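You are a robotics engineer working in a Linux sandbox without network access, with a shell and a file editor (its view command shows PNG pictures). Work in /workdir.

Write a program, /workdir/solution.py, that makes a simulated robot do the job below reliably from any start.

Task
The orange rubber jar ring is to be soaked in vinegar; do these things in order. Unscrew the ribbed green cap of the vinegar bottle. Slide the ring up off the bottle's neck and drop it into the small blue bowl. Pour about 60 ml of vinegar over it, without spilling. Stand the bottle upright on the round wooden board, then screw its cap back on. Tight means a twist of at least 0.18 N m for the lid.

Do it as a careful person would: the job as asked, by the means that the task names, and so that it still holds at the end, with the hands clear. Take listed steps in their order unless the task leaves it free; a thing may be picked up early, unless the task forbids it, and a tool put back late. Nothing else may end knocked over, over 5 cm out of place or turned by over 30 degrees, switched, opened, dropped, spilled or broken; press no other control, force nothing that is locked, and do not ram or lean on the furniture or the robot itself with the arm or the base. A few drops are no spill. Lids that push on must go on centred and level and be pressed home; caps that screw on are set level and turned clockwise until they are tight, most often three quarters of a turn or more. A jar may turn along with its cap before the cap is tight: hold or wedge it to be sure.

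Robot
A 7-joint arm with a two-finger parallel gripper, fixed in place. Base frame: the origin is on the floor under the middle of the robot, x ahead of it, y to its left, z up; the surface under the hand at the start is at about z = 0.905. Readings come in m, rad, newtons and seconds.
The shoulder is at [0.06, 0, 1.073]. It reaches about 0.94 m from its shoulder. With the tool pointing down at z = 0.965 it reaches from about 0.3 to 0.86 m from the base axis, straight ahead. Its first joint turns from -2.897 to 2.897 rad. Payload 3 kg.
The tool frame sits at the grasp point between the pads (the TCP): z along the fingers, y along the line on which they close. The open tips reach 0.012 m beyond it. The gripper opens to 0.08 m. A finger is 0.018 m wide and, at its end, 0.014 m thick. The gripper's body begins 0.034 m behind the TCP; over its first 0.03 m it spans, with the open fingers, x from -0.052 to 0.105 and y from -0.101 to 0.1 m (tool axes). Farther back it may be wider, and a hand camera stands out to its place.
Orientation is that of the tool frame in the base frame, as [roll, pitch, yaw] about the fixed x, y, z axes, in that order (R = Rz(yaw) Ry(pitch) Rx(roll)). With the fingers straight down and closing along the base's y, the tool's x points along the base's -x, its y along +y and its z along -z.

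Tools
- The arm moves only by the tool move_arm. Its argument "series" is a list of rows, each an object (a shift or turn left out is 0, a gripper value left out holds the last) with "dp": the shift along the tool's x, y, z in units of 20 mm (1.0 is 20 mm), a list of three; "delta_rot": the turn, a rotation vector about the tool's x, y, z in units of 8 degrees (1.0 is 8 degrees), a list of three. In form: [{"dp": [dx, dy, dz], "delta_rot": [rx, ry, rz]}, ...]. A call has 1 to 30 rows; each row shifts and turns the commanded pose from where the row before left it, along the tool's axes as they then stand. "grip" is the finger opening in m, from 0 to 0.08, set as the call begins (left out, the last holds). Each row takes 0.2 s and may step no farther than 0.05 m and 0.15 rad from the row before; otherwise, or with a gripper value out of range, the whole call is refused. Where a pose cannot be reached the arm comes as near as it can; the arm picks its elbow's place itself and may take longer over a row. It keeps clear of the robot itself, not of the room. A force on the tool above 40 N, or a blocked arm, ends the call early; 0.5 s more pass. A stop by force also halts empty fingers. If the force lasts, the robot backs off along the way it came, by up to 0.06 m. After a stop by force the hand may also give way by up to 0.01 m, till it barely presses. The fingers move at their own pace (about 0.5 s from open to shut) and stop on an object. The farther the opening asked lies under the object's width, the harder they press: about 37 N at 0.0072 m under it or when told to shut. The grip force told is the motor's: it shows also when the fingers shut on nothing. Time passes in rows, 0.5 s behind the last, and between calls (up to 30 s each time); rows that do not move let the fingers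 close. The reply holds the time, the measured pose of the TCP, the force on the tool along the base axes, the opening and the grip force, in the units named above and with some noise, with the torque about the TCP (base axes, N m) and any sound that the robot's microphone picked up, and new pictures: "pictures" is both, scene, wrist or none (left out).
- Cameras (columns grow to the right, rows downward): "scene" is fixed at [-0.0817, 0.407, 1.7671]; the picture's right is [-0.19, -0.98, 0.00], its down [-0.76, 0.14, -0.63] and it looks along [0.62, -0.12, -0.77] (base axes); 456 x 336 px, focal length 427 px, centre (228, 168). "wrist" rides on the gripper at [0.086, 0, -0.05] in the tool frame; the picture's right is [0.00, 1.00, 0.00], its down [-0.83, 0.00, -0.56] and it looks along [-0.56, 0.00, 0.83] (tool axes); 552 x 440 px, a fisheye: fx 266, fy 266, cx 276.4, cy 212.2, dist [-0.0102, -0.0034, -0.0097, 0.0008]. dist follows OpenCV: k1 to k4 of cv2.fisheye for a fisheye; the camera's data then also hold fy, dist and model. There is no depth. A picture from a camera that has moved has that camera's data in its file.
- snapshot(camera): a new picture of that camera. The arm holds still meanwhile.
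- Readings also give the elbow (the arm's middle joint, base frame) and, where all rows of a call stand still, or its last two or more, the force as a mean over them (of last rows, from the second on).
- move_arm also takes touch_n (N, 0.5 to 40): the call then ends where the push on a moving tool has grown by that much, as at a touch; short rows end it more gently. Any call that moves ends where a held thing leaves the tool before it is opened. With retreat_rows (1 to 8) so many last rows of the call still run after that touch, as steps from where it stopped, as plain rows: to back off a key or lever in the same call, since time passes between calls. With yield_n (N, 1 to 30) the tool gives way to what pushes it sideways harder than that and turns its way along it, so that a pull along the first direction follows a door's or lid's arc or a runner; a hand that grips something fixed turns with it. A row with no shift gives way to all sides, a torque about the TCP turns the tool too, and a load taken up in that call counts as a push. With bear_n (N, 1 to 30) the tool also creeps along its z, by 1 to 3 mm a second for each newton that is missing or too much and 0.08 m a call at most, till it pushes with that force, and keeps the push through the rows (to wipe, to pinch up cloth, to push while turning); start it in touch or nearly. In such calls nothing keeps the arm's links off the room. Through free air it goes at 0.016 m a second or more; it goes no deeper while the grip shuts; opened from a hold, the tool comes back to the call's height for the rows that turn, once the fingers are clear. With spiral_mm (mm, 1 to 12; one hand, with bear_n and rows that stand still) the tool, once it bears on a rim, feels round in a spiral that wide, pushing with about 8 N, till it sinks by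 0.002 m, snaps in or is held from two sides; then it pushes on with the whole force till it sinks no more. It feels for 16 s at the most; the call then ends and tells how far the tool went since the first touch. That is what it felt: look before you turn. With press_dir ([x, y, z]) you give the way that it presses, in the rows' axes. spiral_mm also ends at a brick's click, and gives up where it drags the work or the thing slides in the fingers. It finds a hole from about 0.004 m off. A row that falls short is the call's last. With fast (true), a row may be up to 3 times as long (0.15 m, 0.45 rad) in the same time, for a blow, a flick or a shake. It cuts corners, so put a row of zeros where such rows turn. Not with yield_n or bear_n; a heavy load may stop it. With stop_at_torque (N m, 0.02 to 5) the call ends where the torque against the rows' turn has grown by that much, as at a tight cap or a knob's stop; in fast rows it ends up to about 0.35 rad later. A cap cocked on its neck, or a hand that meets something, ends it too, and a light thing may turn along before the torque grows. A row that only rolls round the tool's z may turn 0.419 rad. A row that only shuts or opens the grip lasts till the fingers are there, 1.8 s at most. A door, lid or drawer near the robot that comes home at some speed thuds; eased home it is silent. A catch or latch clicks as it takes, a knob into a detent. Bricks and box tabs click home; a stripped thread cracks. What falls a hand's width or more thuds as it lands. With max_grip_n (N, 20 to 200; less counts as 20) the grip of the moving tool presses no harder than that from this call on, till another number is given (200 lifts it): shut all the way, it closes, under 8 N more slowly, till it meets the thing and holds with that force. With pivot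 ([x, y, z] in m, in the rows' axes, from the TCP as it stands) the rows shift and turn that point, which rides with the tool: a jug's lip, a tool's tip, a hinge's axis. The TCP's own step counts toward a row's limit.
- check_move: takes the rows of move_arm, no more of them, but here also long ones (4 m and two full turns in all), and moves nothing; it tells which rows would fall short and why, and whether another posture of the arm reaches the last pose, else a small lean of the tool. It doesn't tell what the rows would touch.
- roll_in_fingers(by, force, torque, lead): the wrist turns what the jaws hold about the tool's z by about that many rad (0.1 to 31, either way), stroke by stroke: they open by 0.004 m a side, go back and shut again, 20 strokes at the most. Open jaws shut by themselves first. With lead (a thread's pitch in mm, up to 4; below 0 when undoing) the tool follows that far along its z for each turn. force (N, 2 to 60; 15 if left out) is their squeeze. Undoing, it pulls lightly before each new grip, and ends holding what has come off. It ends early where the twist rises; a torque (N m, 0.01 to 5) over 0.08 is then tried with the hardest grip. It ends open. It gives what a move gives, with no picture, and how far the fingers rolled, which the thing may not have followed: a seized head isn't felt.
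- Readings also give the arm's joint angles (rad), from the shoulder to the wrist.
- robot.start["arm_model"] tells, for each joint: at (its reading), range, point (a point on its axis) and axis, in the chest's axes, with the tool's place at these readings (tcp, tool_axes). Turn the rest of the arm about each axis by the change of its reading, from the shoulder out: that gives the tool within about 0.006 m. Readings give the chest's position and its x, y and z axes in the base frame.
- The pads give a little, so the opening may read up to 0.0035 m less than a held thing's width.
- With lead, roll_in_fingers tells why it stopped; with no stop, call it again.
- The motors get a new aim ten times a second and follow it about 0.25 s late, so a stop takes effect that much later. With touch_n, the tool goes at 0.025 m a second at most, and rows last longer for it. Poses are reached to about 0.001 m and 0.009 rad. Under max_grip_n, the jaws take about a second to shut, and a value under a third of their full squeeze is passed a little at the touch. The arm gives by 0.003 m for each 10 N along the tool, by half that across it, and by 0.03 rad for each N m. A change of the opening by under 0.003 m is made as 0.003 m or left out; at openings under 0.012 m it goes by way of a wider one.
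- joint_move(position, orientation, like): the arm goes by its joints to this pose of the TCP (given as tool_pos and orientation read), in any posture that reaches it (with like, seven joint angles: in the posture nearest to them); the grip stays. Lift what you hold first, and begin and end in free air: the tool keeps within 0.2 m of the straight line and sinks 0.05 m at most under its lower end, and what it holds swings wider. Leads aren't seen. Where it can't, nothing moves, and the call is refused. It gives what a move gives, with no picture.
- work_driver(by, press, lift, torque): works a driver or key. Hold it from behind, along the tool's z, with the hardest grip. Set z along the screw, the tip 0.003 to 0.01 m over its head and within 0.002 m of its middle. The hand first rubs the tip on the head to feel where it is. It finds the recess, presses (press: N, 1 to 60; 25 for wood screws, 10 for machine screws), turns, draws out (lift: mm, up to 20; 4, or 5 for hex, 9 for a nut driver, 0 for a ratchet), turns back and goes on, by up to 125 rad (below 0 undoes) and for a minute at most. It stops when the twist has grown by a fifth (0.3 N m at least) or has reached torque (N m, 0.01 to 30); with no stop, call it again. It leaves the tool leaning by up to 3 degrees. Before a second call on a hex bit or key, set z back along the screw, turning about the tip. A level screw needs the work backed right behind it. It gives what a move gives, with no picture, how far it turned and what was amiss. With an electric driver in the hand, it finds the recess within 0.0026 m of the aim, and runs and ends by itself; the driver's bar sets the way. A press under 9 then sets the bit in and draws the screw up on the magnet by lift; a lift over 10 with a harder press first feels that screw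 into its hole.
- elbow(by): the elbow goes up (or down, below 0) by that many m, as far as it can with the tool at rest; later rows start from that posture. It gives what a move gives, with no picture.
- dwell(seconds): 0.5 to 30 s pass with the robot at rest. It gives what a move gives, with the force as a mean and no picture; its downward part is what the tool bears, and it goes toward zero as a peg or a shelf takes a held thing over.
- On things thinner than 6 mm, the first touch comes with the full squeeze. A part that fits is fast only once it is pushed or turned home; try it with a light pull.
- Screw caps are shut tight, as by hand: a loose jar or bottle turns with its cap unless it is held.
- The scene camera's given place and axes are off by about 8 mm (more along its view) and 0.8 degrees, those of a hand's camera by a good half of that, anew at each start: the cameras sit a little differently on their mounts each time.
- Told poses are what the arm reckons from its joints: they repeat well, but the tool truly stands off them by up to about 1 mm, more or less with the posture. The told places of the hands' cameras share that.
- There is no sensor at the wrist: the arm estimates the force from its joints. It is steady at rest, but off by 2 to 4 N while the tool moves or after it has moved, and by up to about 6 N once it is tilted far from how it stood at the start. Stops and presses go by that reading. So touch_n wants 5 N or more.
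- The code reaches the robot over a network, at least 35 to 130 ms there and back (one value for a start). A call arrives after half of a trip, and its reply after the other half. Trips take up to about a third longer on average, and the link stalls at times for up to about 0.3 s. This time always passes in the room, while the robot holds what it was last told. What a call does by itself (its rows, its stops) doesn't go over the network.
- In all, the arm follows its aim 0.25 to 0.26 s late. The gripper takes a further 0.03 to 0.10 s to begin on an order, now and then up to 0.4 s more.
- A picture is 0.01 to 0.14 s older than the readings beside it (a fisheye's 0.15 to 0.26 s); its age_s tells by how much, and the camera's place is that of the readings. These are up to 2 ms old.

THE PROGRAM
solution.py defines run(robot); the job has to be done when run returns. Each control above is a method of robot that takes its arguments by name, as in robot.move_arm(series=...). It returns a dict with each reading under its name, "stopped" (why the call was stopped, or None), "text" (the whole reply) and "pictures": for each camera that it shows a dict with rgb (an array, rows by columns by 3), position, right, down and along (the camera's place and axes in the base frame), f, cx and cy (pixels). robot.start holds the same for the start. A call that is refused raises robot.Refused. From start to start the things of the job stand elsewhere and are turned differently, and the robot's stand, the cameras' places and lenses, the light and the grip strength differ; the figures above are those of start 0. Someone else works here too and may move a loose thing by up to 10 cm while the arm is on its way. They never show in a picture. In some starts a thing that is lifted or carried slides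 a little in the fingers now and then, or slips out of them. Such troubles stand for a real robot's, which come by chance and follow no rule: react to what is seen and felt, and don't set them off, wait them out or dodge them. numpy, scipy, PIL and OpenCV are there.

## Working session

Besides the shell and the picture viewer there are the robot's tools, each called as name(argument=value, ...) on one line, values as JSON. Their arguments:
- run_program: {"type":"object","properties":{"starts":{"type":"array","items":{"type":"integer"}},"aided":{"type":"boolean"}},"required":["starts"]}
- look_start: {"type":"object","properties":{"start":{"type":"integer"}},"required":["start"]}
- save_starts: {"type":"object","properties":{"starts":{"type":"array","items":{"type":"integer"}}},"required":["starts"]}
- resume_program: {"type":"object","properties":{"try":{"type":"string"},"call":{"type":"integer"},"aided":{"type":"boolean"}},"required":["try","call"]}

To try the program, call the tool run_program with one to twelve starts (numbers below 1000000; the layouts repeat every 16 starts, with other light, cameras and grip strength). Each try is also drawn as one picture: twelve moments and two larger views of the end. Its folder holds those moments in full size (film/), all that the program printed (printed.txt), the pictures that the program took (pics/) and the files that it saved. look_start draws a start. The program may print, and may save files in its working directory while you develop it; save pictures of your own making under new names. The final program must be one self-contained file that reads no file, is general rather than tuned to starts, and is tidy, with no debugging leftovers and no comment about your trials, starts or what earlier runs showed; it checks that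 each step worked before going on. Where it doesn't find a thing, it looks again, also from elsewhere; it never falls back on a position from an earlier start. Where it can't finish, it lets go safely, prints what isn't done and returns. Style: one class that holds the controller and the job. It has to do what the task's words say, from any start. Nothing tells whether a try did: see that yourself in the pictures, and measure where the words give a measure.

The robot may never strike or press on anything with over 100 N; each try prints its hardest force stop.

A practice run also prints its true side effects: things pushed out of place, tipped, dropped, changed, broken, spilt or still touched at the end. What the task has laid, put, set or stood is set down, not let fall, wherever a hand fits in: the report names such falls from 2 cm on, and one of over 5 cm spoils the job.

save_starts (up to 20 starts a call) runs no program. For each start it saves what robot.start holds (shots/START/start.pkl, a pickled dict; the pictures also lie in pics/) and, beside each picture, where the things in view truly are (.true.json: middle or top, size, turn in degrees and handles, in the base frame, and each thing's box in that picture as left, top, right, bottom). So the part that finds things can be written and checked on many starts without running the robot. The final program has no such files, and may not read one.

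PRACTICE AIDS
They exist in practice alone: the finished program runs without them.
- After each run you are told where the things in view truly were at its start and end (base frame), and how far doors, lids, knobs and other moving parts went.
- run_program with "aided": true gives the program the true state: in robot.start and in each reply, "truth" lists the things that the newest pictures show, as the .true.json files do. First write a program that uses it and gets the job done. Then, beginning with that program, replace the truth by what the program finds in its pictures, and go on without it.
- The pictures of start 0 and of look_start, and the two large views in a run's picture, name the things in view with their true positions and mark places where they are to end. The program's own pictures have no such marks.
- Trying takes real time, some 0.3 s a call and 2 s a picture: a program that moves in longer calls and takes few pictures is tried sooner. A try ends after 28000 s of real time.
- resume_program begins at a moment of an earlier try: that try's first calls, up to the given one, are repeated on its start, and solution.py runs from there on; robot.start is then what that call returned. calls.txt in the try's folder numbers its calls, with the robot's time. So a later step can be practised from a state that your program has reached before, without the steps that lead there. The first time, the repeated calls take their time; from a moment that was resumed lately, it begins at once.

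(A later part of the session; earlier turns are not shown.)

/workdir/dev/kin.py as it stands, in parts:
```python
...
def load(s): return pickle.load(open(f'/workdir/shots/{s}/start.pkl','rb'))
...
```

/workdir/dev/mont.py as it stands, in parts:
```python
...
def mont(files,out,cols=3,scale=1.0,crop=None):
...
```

```bash
cd /workdir && cat dev/build.sh dev/fake.py dev/cam.py dev/kin.py dev/mont.py dev/show.sh; ls runs/014_start1 runs/014_start1/pics | head -120; cat start0/pics/000_wrist.json start0/pics/000_scene.json; ls shots/0 shots/0/pics; cat shots/0/pics/*scene.true.json
```

```text
#!/bin/bash
# build.sh vision-file job-file [extra]
cd /workdir/src
{ cat a_head.py b_motion.py c_plan.py $1 $2 f_tail.py; echo "STEPS='${STEPS:-survey uncap park_cap take_ring drop_ring take_bottle pour stand_bottle check_bowl recap}'.split()"; cat $3 z_dev.py; } > ../solution.py
python3 -m py_compile ../solution.py
"""Kinematic stand-in for the robot, to check plans offline."""
import sys,copy,time; sys.path.insert(0,'/workdir/dev')
from kin import load,truth
import numpy as np
ns={}; exec(open('/workdir/solution.py').read(),ns); globals().update(ns)
class Fake:
    class Refused(Exception): pass
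    def __init__(s,n,shift=None):
        s.start=load(n); s.T=copy.deepcopy(truth(n))
        for k in ('lid','rubber jar seal'): s.T.setdefault(k,dict(copy.deepcopy(s.T['condiment bottle']),name=k))
        if shift is not None:
            for k,d in shift.items():
                for kk in ([k] if k!='condiment bottle' else [k,'lid','rubber jar seal']): s.T[kk]['centre'][0]+=d[0]; s.T[kk]['centre'][1]+=d[1]
        s.start['truth']=list(s.T.values()); s.k=Job(s); s.q=s.k.q.copy(); s.p,s.R=s.k.p,s.k.r; s.t=0; s.w=0.08; s.job=None; s.fz=0
    def reply(s,stop=None,text=''):
        d=dict(s.start); d.update(stopped=stop,text=text,clock=round(s.t,1),tool_pos=s.p.tolist(),orientation=roll_pitch_yaw(s.R),ft_force=[0,0,0],torque=[0,0,0],grip_width=s.w); d['joint angles']=s.q.tolist(); d['truth']=list(s.T.values()); d['mean force']=[0,0,s.fz]
        return d
    def move_arm(s,series,grip=None,**kw):
        text=''
        if grip is not None:
            if grip==0: grip=0.031 if abs(s.R[2,2])>0.3 else 0.0635
            if grip>s.w and s.job.held=='cap': s.T['lid']['centre']=s.p.tolist()
            if grip>s.w and s.job.held=='bottle': s.T['condiment bottle']['centre']=s.p.tolist()
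            s.w=grip
        for r in series:
            dp=np.array(r['dp'])*0.02; w=np.array(r['delta_rot'])*8*DEG
            assert np.linalg.norm(dp)<=0.0501 and (np.linalg.norm(w)<=0.15 or (np.linalg.norm(w[:2])<1e-6 and abs(w[2])<=0.419 and np.linalg.norm(dp)<1e-9)),(dp,w)
            s.p=s.p+s.R@dp; s.R=s.R@turn(w); q,e,_=s.k.solve(s.q[None],s.p[None],s.R[None],6); s.q=q[0]; s.t+=0.2
            if e[0]>2e-3: text='out of reach %s %s'%(e,s.q)
        s.t+=0.55
        return s.reply(None,text)
    def joint_move(s,position,orientation,like):
        s.t+=1.5+1.6*np.abs(np.array(like)-s.q).max(); s.q=np.array(like); s.p=np.array(position); s.R=Rotation.from_euler('xyz',orientation).as_matrix()
        if V: print('      jump',s.p,s.q.round(2))
        return s.reply()
    def snapshot(s,camera): return {k:v for k,v in s.reply().items() if k in('pictures','truth','text','stopped')}
    def dwell(s,seconds):
        s.t+=seconds+0.55
        if s.R[2,0]<0.17: s.fz+=0.06
        return s.reply()
V=len(sys.argv)>1
if __name__=='__main__':
    if not V: Job.log=lambda *a: None
    for n in (map(int,sys.argv[1:]) if V else range(16)):
        f=Fake(n); j=Job(Spy(f)); f.job=j; t0=time.time()
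        try: j.work(); print(n,'ok',round(f.t),'cpu',round(time.time()-t0,1),np.degrees(j.lean),flush=True)
        except RuntimeError as e: print(n,'FAIL',e,round(f.t),flush=True)
import numpy as np, cv2, json
def loadpic(f):
    d=json.load(open(f.replace('.png','.json'))); d['rgb']=cv2.imread(f)[:,:,::-1].copy()
    for k in ('position','right','down','along'): d[k]=np.array(d[k])
    return d
def project(c,P):
    A=np.array([c['right'],c['down'],c['along']]); X=(np.asarray(P)-c['position'])@A.T
    if c.get('model')=='fisheye':
        r=np.hypot(X[...,0],X[...,1])+1e-12; t=np.arctan2(r,X[...,2]); k=c['dist']; t2=t*t
        s=t*(1+t2*(k[0]+t2*(k[1]+t2*(k[2]+t2*k[3]))))/r
    else: s=1/X[...,2]
    return np.stack([c['cx']+c['f']*s*X[...,0],c['cy']+c.get('fy',c['f'])*s*X[...,1]],-1)
def sample(c,P):
    uv=project(c,P).astype(np.float32); return cv2.remap(c['rgb'],uv[...,0],uv[...,1],cv2.INTER_CUBIC)
def elevation(c,xy,z0=0.89,z1=1.15,hw=0.045,res=0.00033):
    v=np.array([*xy,0])-c['position']; v[2]=0; v/=np.linalg.norm(v); s=np.array([v[1],-v[0],0])
    a=np.arange(-hw,hw,res); z=np.arange(z1,z0,-res)
    P=np.array([*xy,0])+a[None,:,None]*s+z[:,None,None]*np.array([0,0,1])
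    im=sample(c,P)[:,:,::-1].copy()
    for zz in np.arange(0.905,1.15,0.01):
        y=int((z1-zz)/res); cv2.line(im,(0,y),(8,y),(0,255,255),1); cv2.putText(im,'%d'%round((zz-0.905)*1000),(9,y+4),0,0.35,(0,255,255),1)
    return im
import numpy as np, pickle, json
from scipy.spatial.transform import Rotation as Rot
def load(s): return pickle.load(open(f'/workdir/shots/{s}/start.pkl','rb'))
def truth(s):
    seen={}
    for c in ['scene','wrist']:
        for t in json.load(open(f'/workdir/shots/{s}/pics/000_{c}.true.json'))['things']:
            seen.setdefault(t['name'],t)
    return seen
if __name__=='__main__':
    for s in range(16):
        d=load(s); t=truth(s)
        R=Rot.from_euler('xyz',d['orientation']).as_matrix(); p=np.array(d['tool_pos'])
        w=d['pictures']['wrist']
        out=[]
        for n in ['condiment bottle','small bowl','round cheese board']:
            c=np.array(t[n]['centre'][:2])-[0.06,0]
            out.append((round(float(np.hypot(*c)),3),round(float(np.degrees(np.arctan2(c[1],c[0]))))))
        b,w_,o=[np.array(t[n]['centre'][:2]) for n in ['condiment bottle','small bowl','round cheese board']]
        print(s,out,'d bot-bowl %.3f bot-board %.3f bowl-board %.3f'%(np.linalg.norm(b-w_),np.linalg.norm(b-o),np.linalg.norm(w_-o)),(R.T@(w['position']-p)).round(3),(R.T@w['along']).round(2),w['cx'],w['cy'], d['arm_model']['range'][6])
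import sys,cv2,numpy as np
def mont(files,out,cols=3,scale=1.0,crop=None):
    ims=[]
    for f in files:
        im=cv2.imread(f) if isinstance(f,str) else f
        if crop: im=im[crop[1]:crop[3],crop[0]:crop[2]]
        im=cv2.resize(im,None,fx=scale,fy=scale,interpolation=cv2.INTER_CUBIC if scale>1 else cv2.INTER_AREA)
        if isinstance(f,str): cv2.putText(im,'/'.join(f.split('/')[-3::2]).replace('.png',''),(3,14),0,0.45,(0,255,255),1)
        ims.append(im)
    h=max(i.shape[0] for i in ims); w=max(i.shape[1] for i in ims)
    M=np.zeros((h*((len(ims)+cols-1)//cols),w*cols,3),np.uint8)
    for k,i in enumerate(ims): M[k//cols*h:k//cols*h+i.shape[0],k%cols*w:k%cols*w+i.shape[1]]=i
    cv2.imwrite(out,M)
if __name__=='__main__':
    a=sys.argv; crop=None if a[4]=='-' else list(map(int,a[4].split(',')))
    mont(a[5:],a[1],int(a[2]),float(a[3]),crop)
#!/bin/bash
# show.sh run-dir [grep pattern] [width]
sed -E -e 's/([0-9]\.[0-9]{3})[0-9]{3,}/\1/g' -e 's/ +/ /g' /workdir/runs/$1/printed.txt | grep -E "${2:-.}" | cut -c1-${3:-260}
runs/014_start1:
calls.pkl
calls.txt
film
film.png
pics
printed.txt
solution.py

runs/014_start1/pics:
000_scene.json
000_scene.png
000_wrist.json
000_wrist.png
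003_wrist.json
003_wrist.png
005_wrist.json
005_wrist.png
008_wrist.json
008_wrist.png
010_wrist.json
010_wrist.png
013_wrist.json
013_wrist.png
031_wrist.json
031_wrist.png
036_wrist.json
036_wrist.png
041_wrist.json
041_wrist.png
045_wrist.json
045_wrist.png
047_wrist.json
047_wrist.png
052_wrist.json
052_wrist.png
056_wrist.json
056_wrist.png
058_wrist.json
058_wrist.png
062_wrist.json
062_wrist.png
066_wrist.json
066_wrist.png
070_wrist.json
070_wrist.png
072_wrist.json
072_wrist.png
076_wrist.json
076_wrist.png
078_wrist.json
078_wrist.png
081_wrist.json
081_wrist.png
083_wrist.json
083_wrist.png
130_wrist.json
130_wrist.png
132_wrist.json
132_wrist.png
135_wrist.json
135_wrist.png
142_wrist.json
142_wrist.png
145_wrist.json
145_wrist.png
147_wrist.json
147_wrist.png
156_wrist.json
156_wrist.png
158_wrist.json
158_wrist.png
163_wrist.json
163_wrist.png
166_wrist.json
166_wrist.png
168_wrist.json
168_wrist.png
170_wrist.json
170_wrist.png
172_wrist.json
172_wrist.png
174_wrist.json
174_wrist.png
184_wrist.json
184_wrist.png
186_wrist.json
186_wrist.png
188_wrist.json
188_wrist.png
190_wrist.json
190_wrist.png
192_wrist.json
192_wrist.png
194_wrist.json
194_wrist.png
203_wrist.json
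203_wrist.png
206_wrist.json
206_wrist.png
208_wrist.json
208_wrist.png
210_wrist.json
210_wrist.png
212_wrist.json
212_wrist.png
214_wrist.json
214_wrist.png
217_wrist.json
217_wrist.png
{"position": [0.3278, 0.2522, 1.4244], "right": [-0.0021, 1.0, 0.0001], "down": [0.8273, 0.0016, 0.5617], "along": [0.5617, 0.0012, -0.8273], "f": 266.0, "cx": 276.4, "cy": 212.2, "fy": 266.0, "dist": [-0.0102, -0.0034, -0.0097, 0.0008], "model": "fisheye", "age_s": 0.242}{"position": [-0.0817, 0.407, 1.7671], "right": [-0.1868, -0.9824, 0.0], "down": [-0.7607, 0.1447, -0.6328], "along": [0.6217, -0.1182, -0.7743], "f": 426.7, "cx": 228.0, "cy": 168.0, "age_s": 0.087}shots/0:
pics
start.pkl

shots/0/pics:
000_scene.json
000_scene.png
000_scene.true.json
000_wrist.json
000_wrist.png
000_wrist.true.json
{"time_s": 0.0, "things": [{"name": "condiment bottle", "centre": [0.482, 0.576, 1.021], "size": [0.066, 0.066, 0.233], "yaw": -107.0, "tilt": 0, "foot_top_z": [0.905, 1.138], "box": [91, 170, 134, 239]}, {"name": "rubber jar seal", "centre": [0.482, 0.576, 1.077], "size": [0.06, 0.06, 0.003], "yaw": -107.0, "tilt": 0, "foot_top_z": [1.076, 1.079], "box": [88, 171, 118, 196]}, {"name": "small bowl", "centre": [0.363, 0.515, 0.938], "size": [0.13, 0.13, 0.066], "yaw": -133.0, "tilt": 0, "foot_top_z": [0.905, 0.971], "box": [113, 228, 176, 287]}, {"name": "round cheese board", "centre": [0.537, 0.178, 0.912], "size": [0.15, 0.15, 0.014], "yaw": 72.0, "tilt": 0, "foot_top_z": [0.905, 0.919], "box": [250, 159, 310, 209]}, {"name": "lid", "centre": [0.482, 0.576, 1.132], "size": [0.032, 0.032, 0.018], "yaw": -107.0, "tilt": 0, "foot_top_z": [1.123, 1.141], "box": [88, 157, 106, 175]}]}
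```

View /workdir/start0/pics/000_scene.png

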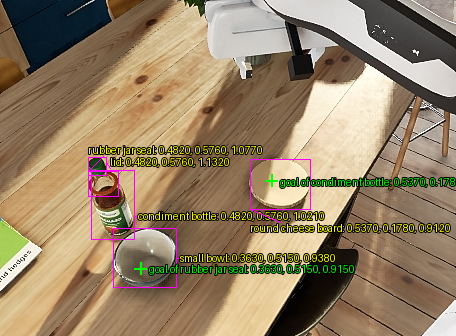

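View /workdir/start0/pics/000_wrist.png

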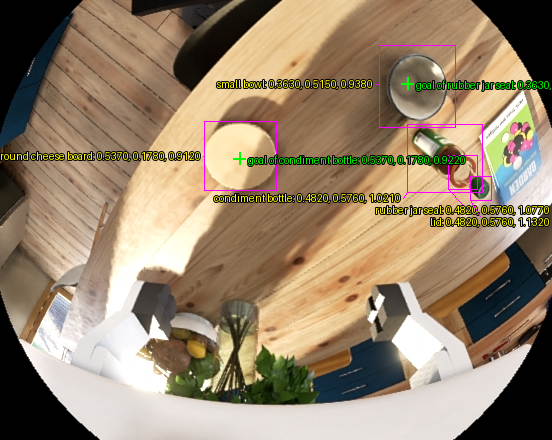

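```bash
cd /workdir && python3 - <<'E'
import sys; sys.path.insert(0,'dev')
from kin import *
from mont import mont
import cv2
ims=[load(s)['pictures']['scene']['rgb'][:,:,::-1].copy() for s in range(16)]
for s,i in enumerate(ims): cv2.putText(i,str(s),(4,20),0,0.7,(0,255,255),2)
mont(ims,'/tmp/sc.png',4,1.0)
ims=[load(s)['pictures']['wrist']['rgb'][:,:,::-1].copy() for s in range(16)]
for s,i in enumerate(ims): cv2.putText(i,str(s),(4,20),0,0.7,(0,255,255),2)
mont(ims,'/tmp/wr.png',4,0.85)
E
python3 dev/kin.py
```

```text
0 [(0.714, 54), (0.598, 60), (0.509, 20)] d bot-bowl 0.134 bot-board 0.402 bowl-board 0.379 [ 0.087 -0.    -0.051] [-0.56  0.    0.83] 276.4 212.2 [-3.64774, 2.07694]
1 [(0.625, 39), (0.454, 63), (0.535, 10)] d bot-bowl 0.283 bot-board 0.300 bowl-board 0.448 [ 0.087  0.    -0.051] [-0.56 -0.    0.83] 276.4 212.2 [-3.64774, 2.07694]
2 [(0.537, 36), (0.516, 55), (0.751, 28)] d bot-bowl 0.172 bot-board 0.231 bowl-board 0.370 [ 0.086 -0.    -0.051] [-0.56  0.    0.83] 276.4 212.2 [-3.64774, 2.07694]
3 [(0.79, 52), (0.62, 57), (0.809, 31)] d bot-bowl 0.181 bot-board 0.286 bowl-board 0.368 [ 0.087 -0.    -0.051] [-0.56  0.    0.83] 276.4 212.2 [-3.64774, 2.07694]
4 [(0.661, 44), (0.542, 67), (0.718, 31)] d bot-bowl 0.264 bot-board 0.158 bowl-board 0.414 [ 0.086 -0.    -0.051] [-0.56  0.    0.83] 276.4 212.2 [-3.64774, 2.07694]
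5 [(0.705, 12), (0.512, 14), (0.55, -19)] d bot-bowl 0.195 bot-board 0.368 bowl-board 0.310 [ 0.086  0.    -0.051] [-0.56 -0.    0.83] 276.4 212.2 [-3.64774, 2.07694]
6 [(0.749, 55), (0.581, 45), (0.796, 27)] d bot-bowl 0.206 bot-board 0.377 bowl-board 0.301 [ 0.087 -0.    -0.051] [-0.56  0.    0.83] 276.4 212.2 [-3.64774, 2.07694]
7 [(0.566, 7), (0.676, 19), (0.734, -24)] d bot-bowl 0.170 bot-board 0.380 bowl-board 0.516 [ 0.086 -0.001 -0.051] [-0.56 -0.    0.83] 276.4 212.2 [-3.64774, 2.07694]
8 [(0.642, 37), (0.569, 48), (0.538, 17)] d bot-bowl 0.143 bot-board 0.228 bowl-board 0.303 [ 0.086 -0.001 -0.051] [-0.56  0.    0.83] 276.4 212.2 [-3.64774, 2.07694]
9 [(0.48, 52), (0.69, 57), (0.708, 34)] d bot-bowl 0.215 bot-board 0.295 bowl-board 0.283 [ 0.086  0.001 -0.051] [-0.56 -0.    0.83] 276.4 212.2 [-3.64774, 2.07694]
10 [(0.828, 51), (0.567, 65), (0.707, 29)] d bot-bowl 0.309 bot-board 0.315 bowl-board 0.413 [ 0.086 -0.001 -0.051] [-0.56  0.    0.83] 276.4 212.2 [-3.64774, 2.07694]
11 [(0.47, 32), (0.615, 43), (0.659, 22)] d bot-bowl 0.179 bot-board 0.212 bowl-board 0.237 [ 0.087 -0.    -0.051] [-0.56 -0.    0.83] 276.4 212.2 [-3.64774, 2.07694]
12 [(0.469, 60), (0.749, 61), (0.507, 38)] d bot-bowl 0.281 bot-board 0.198 bowl-board 0.347 [ 0.086  0.    -0.051] [-0.56  0.    0.83] 276.4 212.2 [-3.64774, 2.07694]
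13 [(0.448, 42), (0.692, 52), (0.698, 23)] d bot-bowl 0.262 bot-board 0.314 bowl-board 0.352 [ 0.087  0.    -0.051] [-0.56  0.    0.83] 276.4 212.2 [-3.64774, 2.07694]
14 [(0.584, 39), (0.781, 55), (0.682, 25)] d bot-bowl 0.275 bot-board 0.184 bowl-board 0.398 [ 0.086  0.    -0.051] [-0.56  0.    0.83] 276.4 212.2 [-3.64774, 2.07694]
15 [(0.686, -2), (0.706, 12), (0.434, -24)] d bot-bowl 0.169 bot-board 0.328 bowl-board 0.437 [ 0.087 -0.001 -0.051] [-0.56 -0.    0.83] 276.4 212.2 [-3.64774, 2.07694]
```

View /tmp/sc.png

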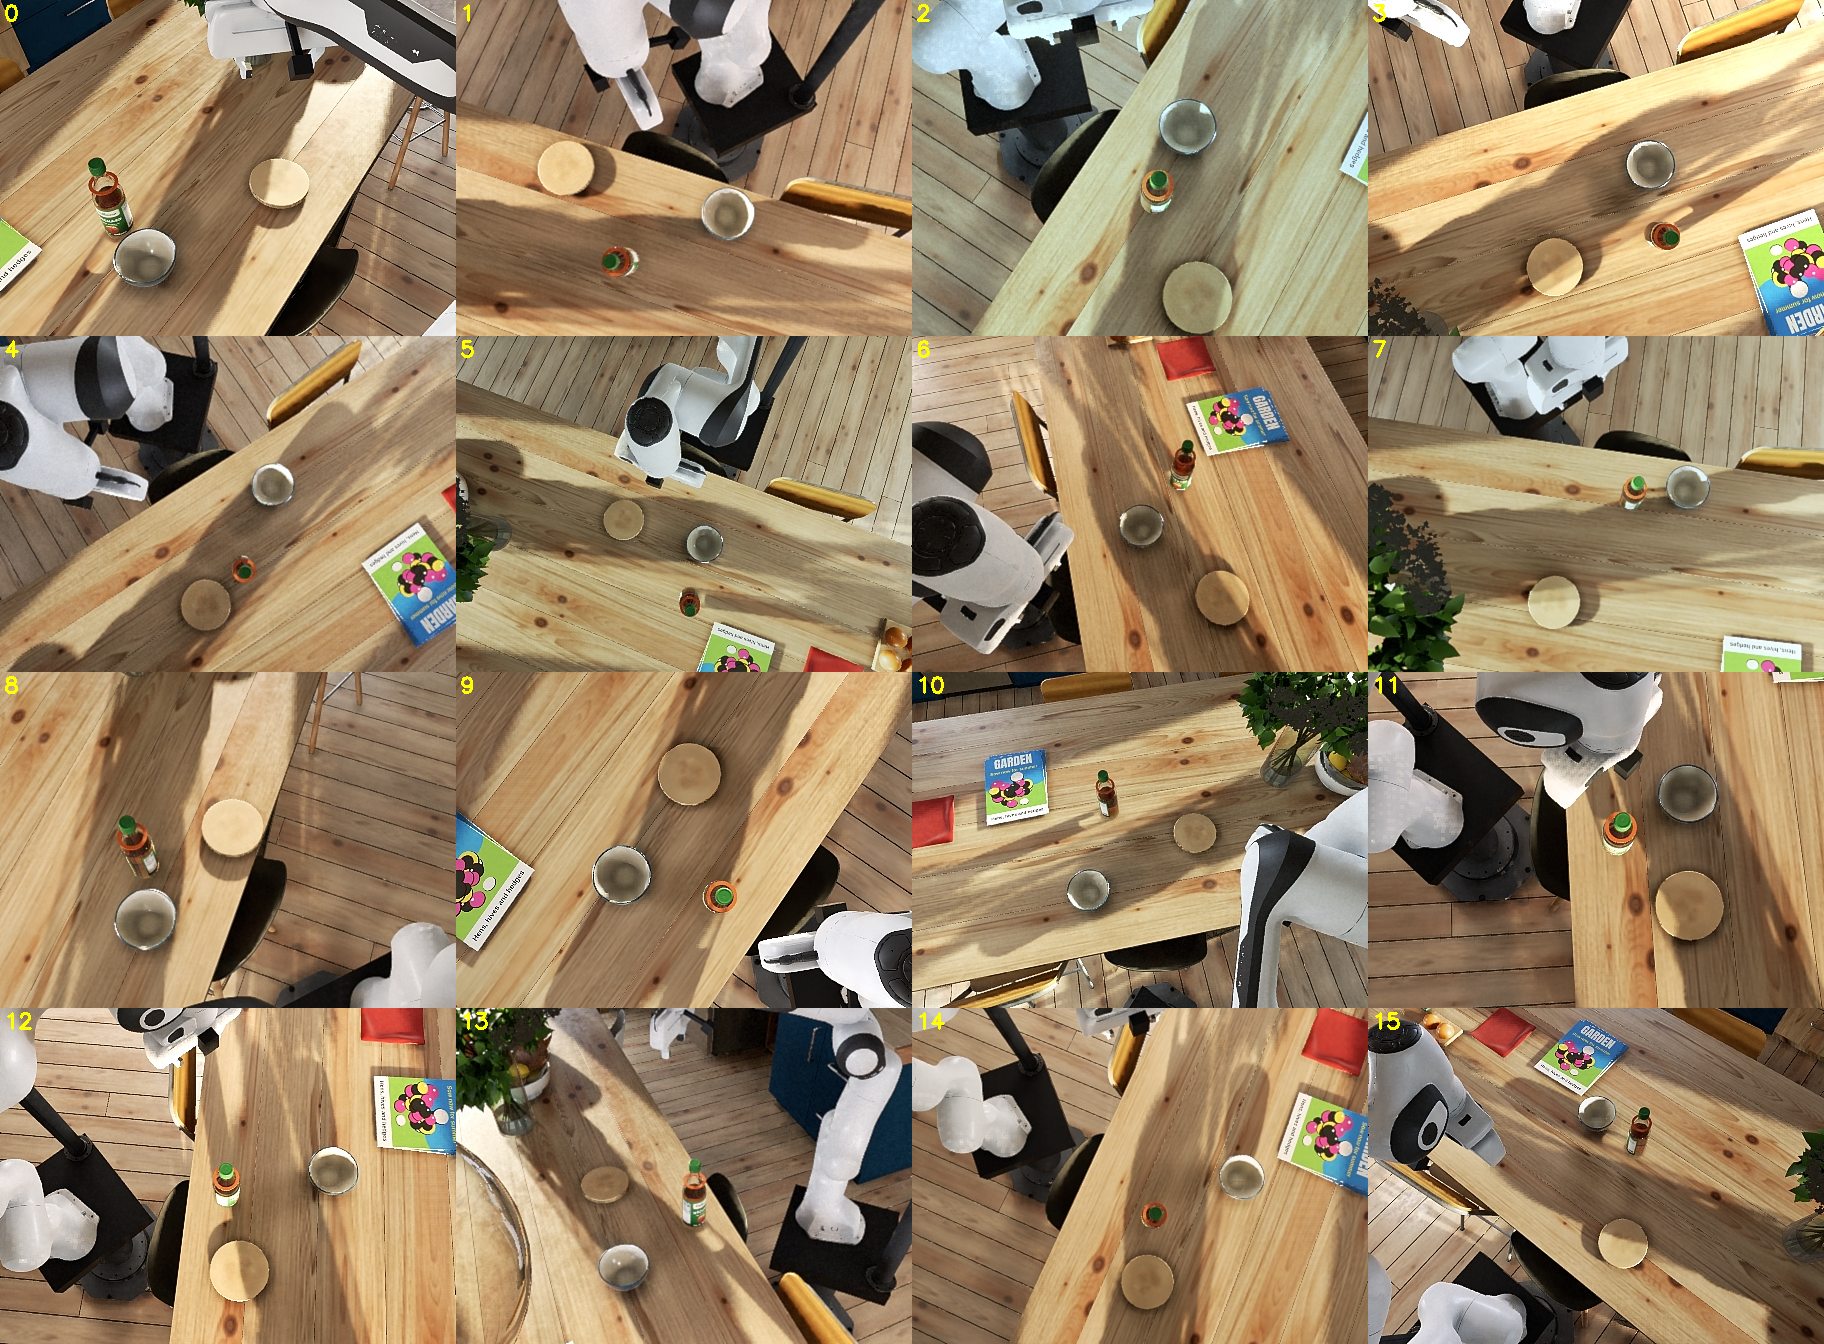

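View /tmp/wr.png

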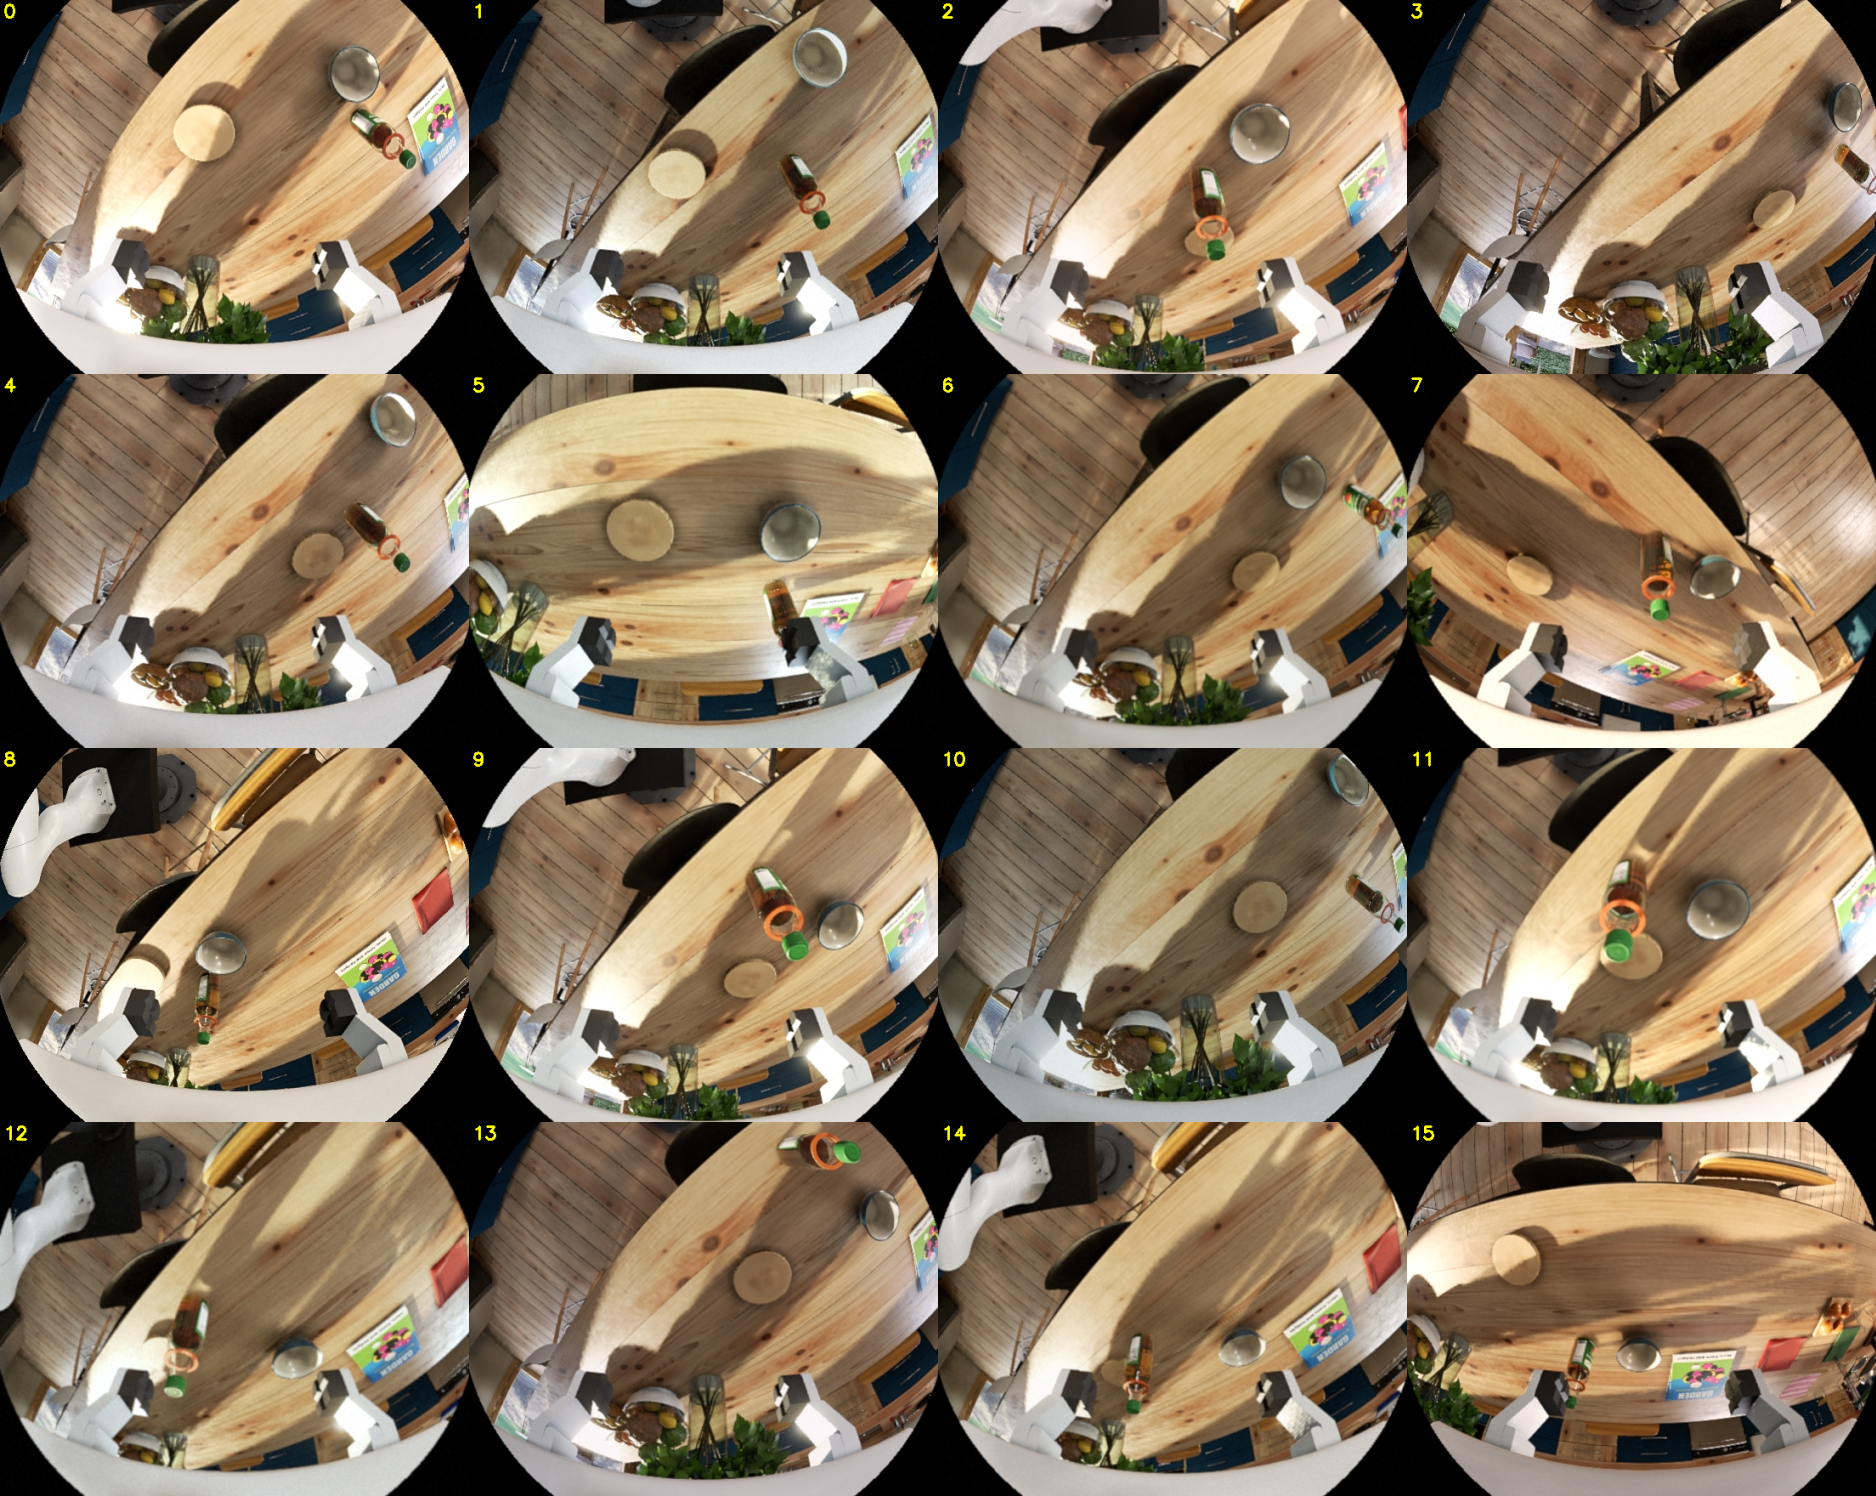

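```bash
cd /workdir && cat > dev/data.py <<'E'
import pickle, numpy as np, glob
def calls(run): return pickle.load(open(f'/workdir/runs/{run}/calls.pkl','rb'))
def pics(run):
    """(call index, picture, truth dict, last readings)"""
    out=[]; last=None
    for i,(n,kw,o) in enumerate(calls(run)):
        if 'tool_pos' in o: last=o
        for cam,p in (o.get('pictures') or {}).items():
            out.append((i,cam,p,{t['name']:t for t in o.get('truth') or []},last))
    return out
E
python3 - <<'E'
import sys; sys.path.insert(0,'/workdir/dev')
from data import *
from mont import mont
import cv2
ims=[]
for s in (1,3,7,10):
    P=[x for x in pics(f'014_start{s}') if x[1]=='wrist'][1:6]
    for i,c,p,t,l in P:
        im=p['rgb'][:,:,::-1].copy(); cv2.putText(im,f'{s}:{i}',(4,20),0,0.7,(0,255,255),2); ims.append(im)
mont(ims,'/tmp/a.png',5,0.7)
p=P[0][2]; print({k:(type(v).__name__,v if k!='rgb' else v.shape) for k,v in p.items()})
print(calls('014_start1')[3][2].keys(), calls('014_start1')[2][2]['text'])
E
```

```text
{'position': ('ndarray', array([0.3681, 0.4211, 1.3364])), 'right': ('ndarray', array([-3.510e-02,  9.993e-01, -3.000e-04])), 'down': ('ndarray', array([0.8252, 0.0292, 0.564 ])), 'along': ('ndarray', array([ 0.5637,  0.0196, -0.8257])), 'f': ('float', 266.0), 'cx': ('float', 276.4), 'cy': ('float', 212.2), 'fy': ('float', 266.0), 'dist': ('ndarray', array([-0.0102, -0.0034, -0.0097,  0.0008])), 'model': ('str', 'fisheye'), 'age_s': ('float', 0.23), 'rgb': ('ndarray', (440, 552, 3))}
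dict_keys(['stopped', 'text', 'taken', 'truth', 'pictures']) clock: 2.2
tool_pos: [0.4657, 0.2978, 1.2848]
orientation: [3.141, -0.002, 2.992]
ft_force: [-2.8, 0.4, 0.6]
mean force: [-2.74, 0.44, 0.64]
torque: [0.05, -0.27, -0.01]
grip_width: 0.0802
grasp_force: 0.0
joint angles: [0.499, -0.152, 0.119, 1.691, 0.019, 1.602, 0.768]
elbow: [0.0841, 0.024, 1.398]
joints allow a turn about the tool's z of: [1.222, -4.363]
chest position: [-0.0001, -0.0, 1.073]
chest axes: [[1.0, 0.0, 0.0], [0.0, 1.0, 0.0], [0.0, 0.0, 1.0]]
```

View /tmp/a.png

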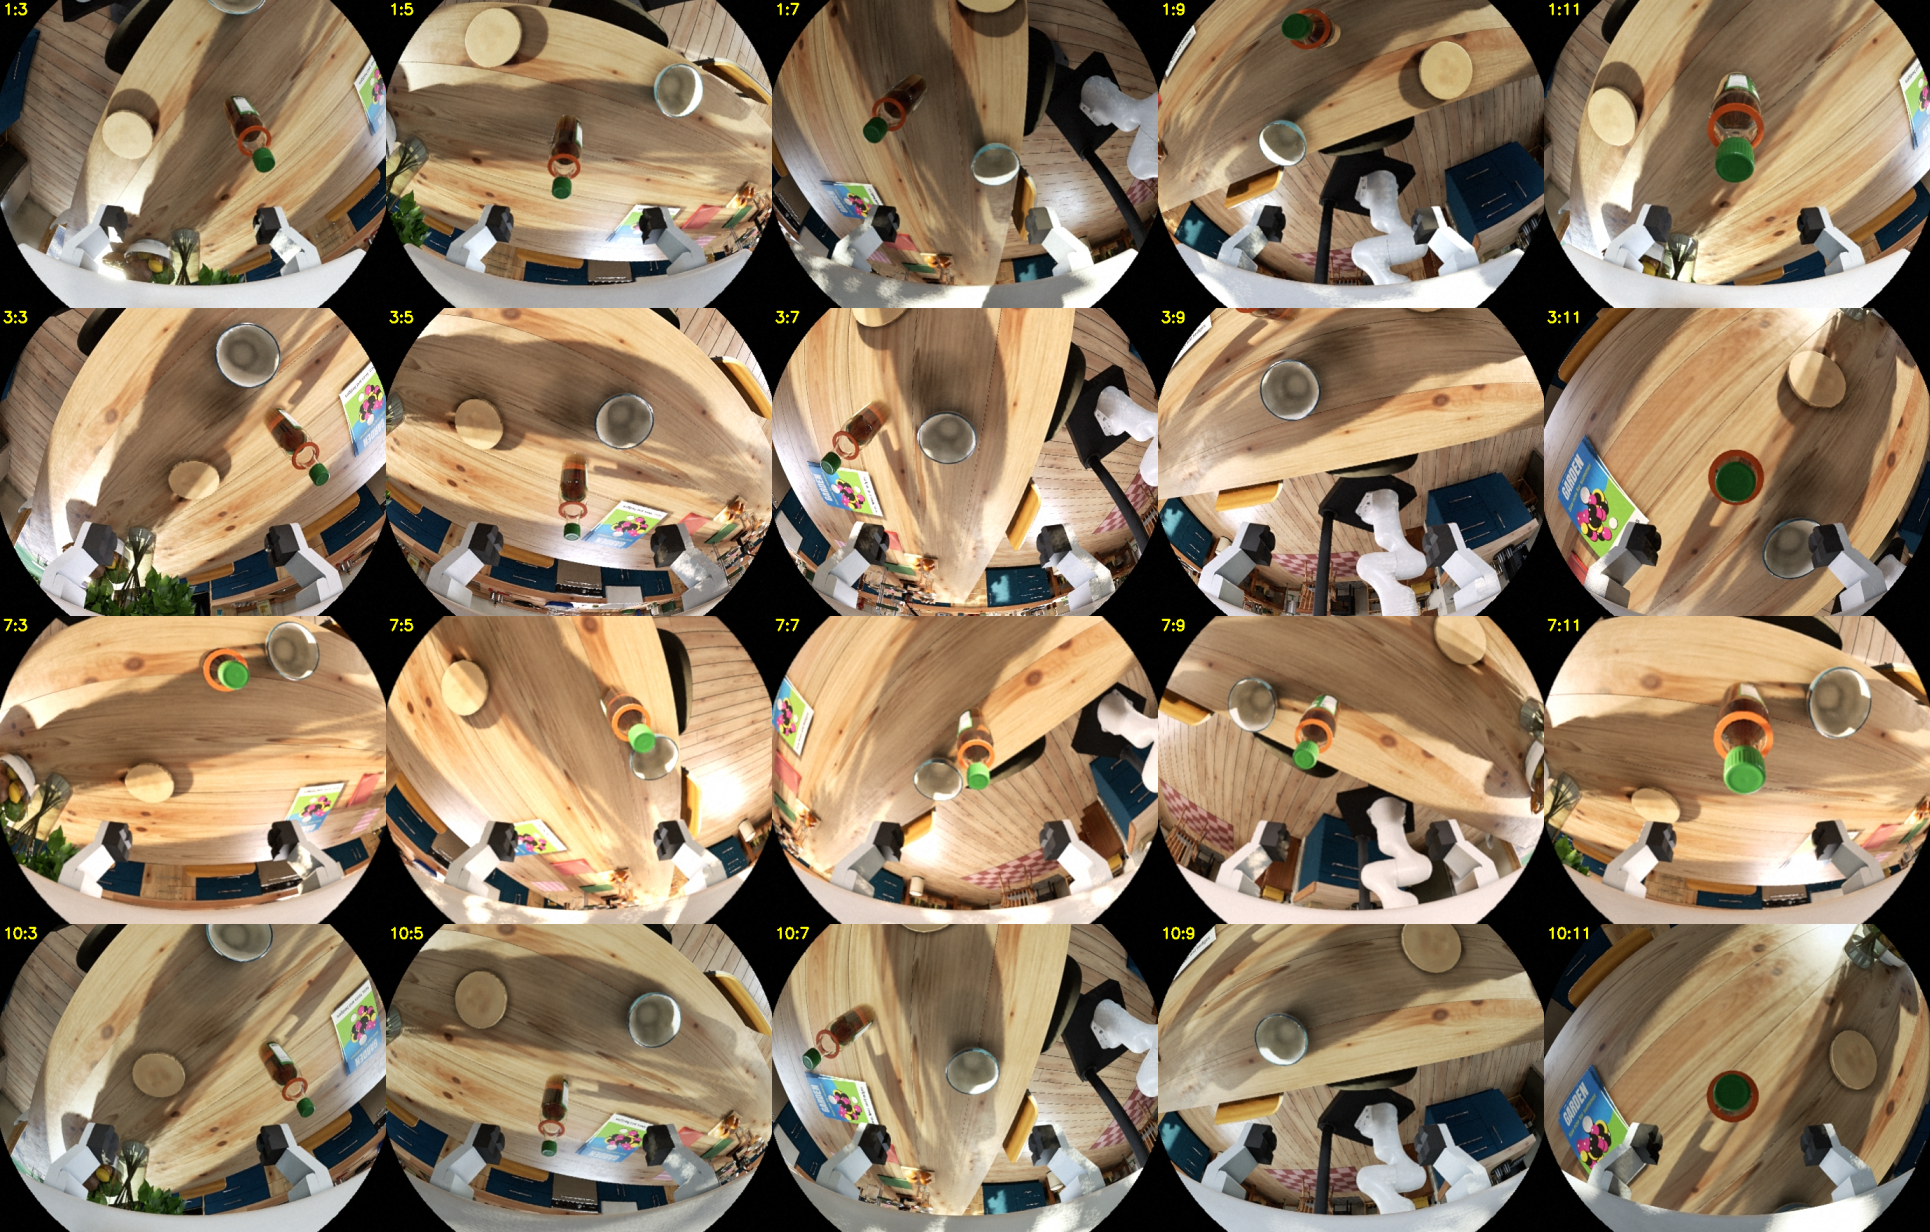

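```bash
cd /workdir && python3 - <<'E'
import sys; sys.path.insert(0,'/workdir/dev')
from data import *
from mont import mont
import cv2
ims=[]
for s in (4,):
    P=[x for x in pics(f'014_start{s}') if x[1]=='wrist'][5:35]
    for i,c,p,t,l in P:
        im=p['rgb'][:,:,::-1].copy(); cv2.putText(im,f'{s}:{i}',(4,20),0,0.7,(0,255,255),2); ims.append(im)
mont(ims,'/tmp/a.png',6,0.6)
E
```

```text
(no output)
```

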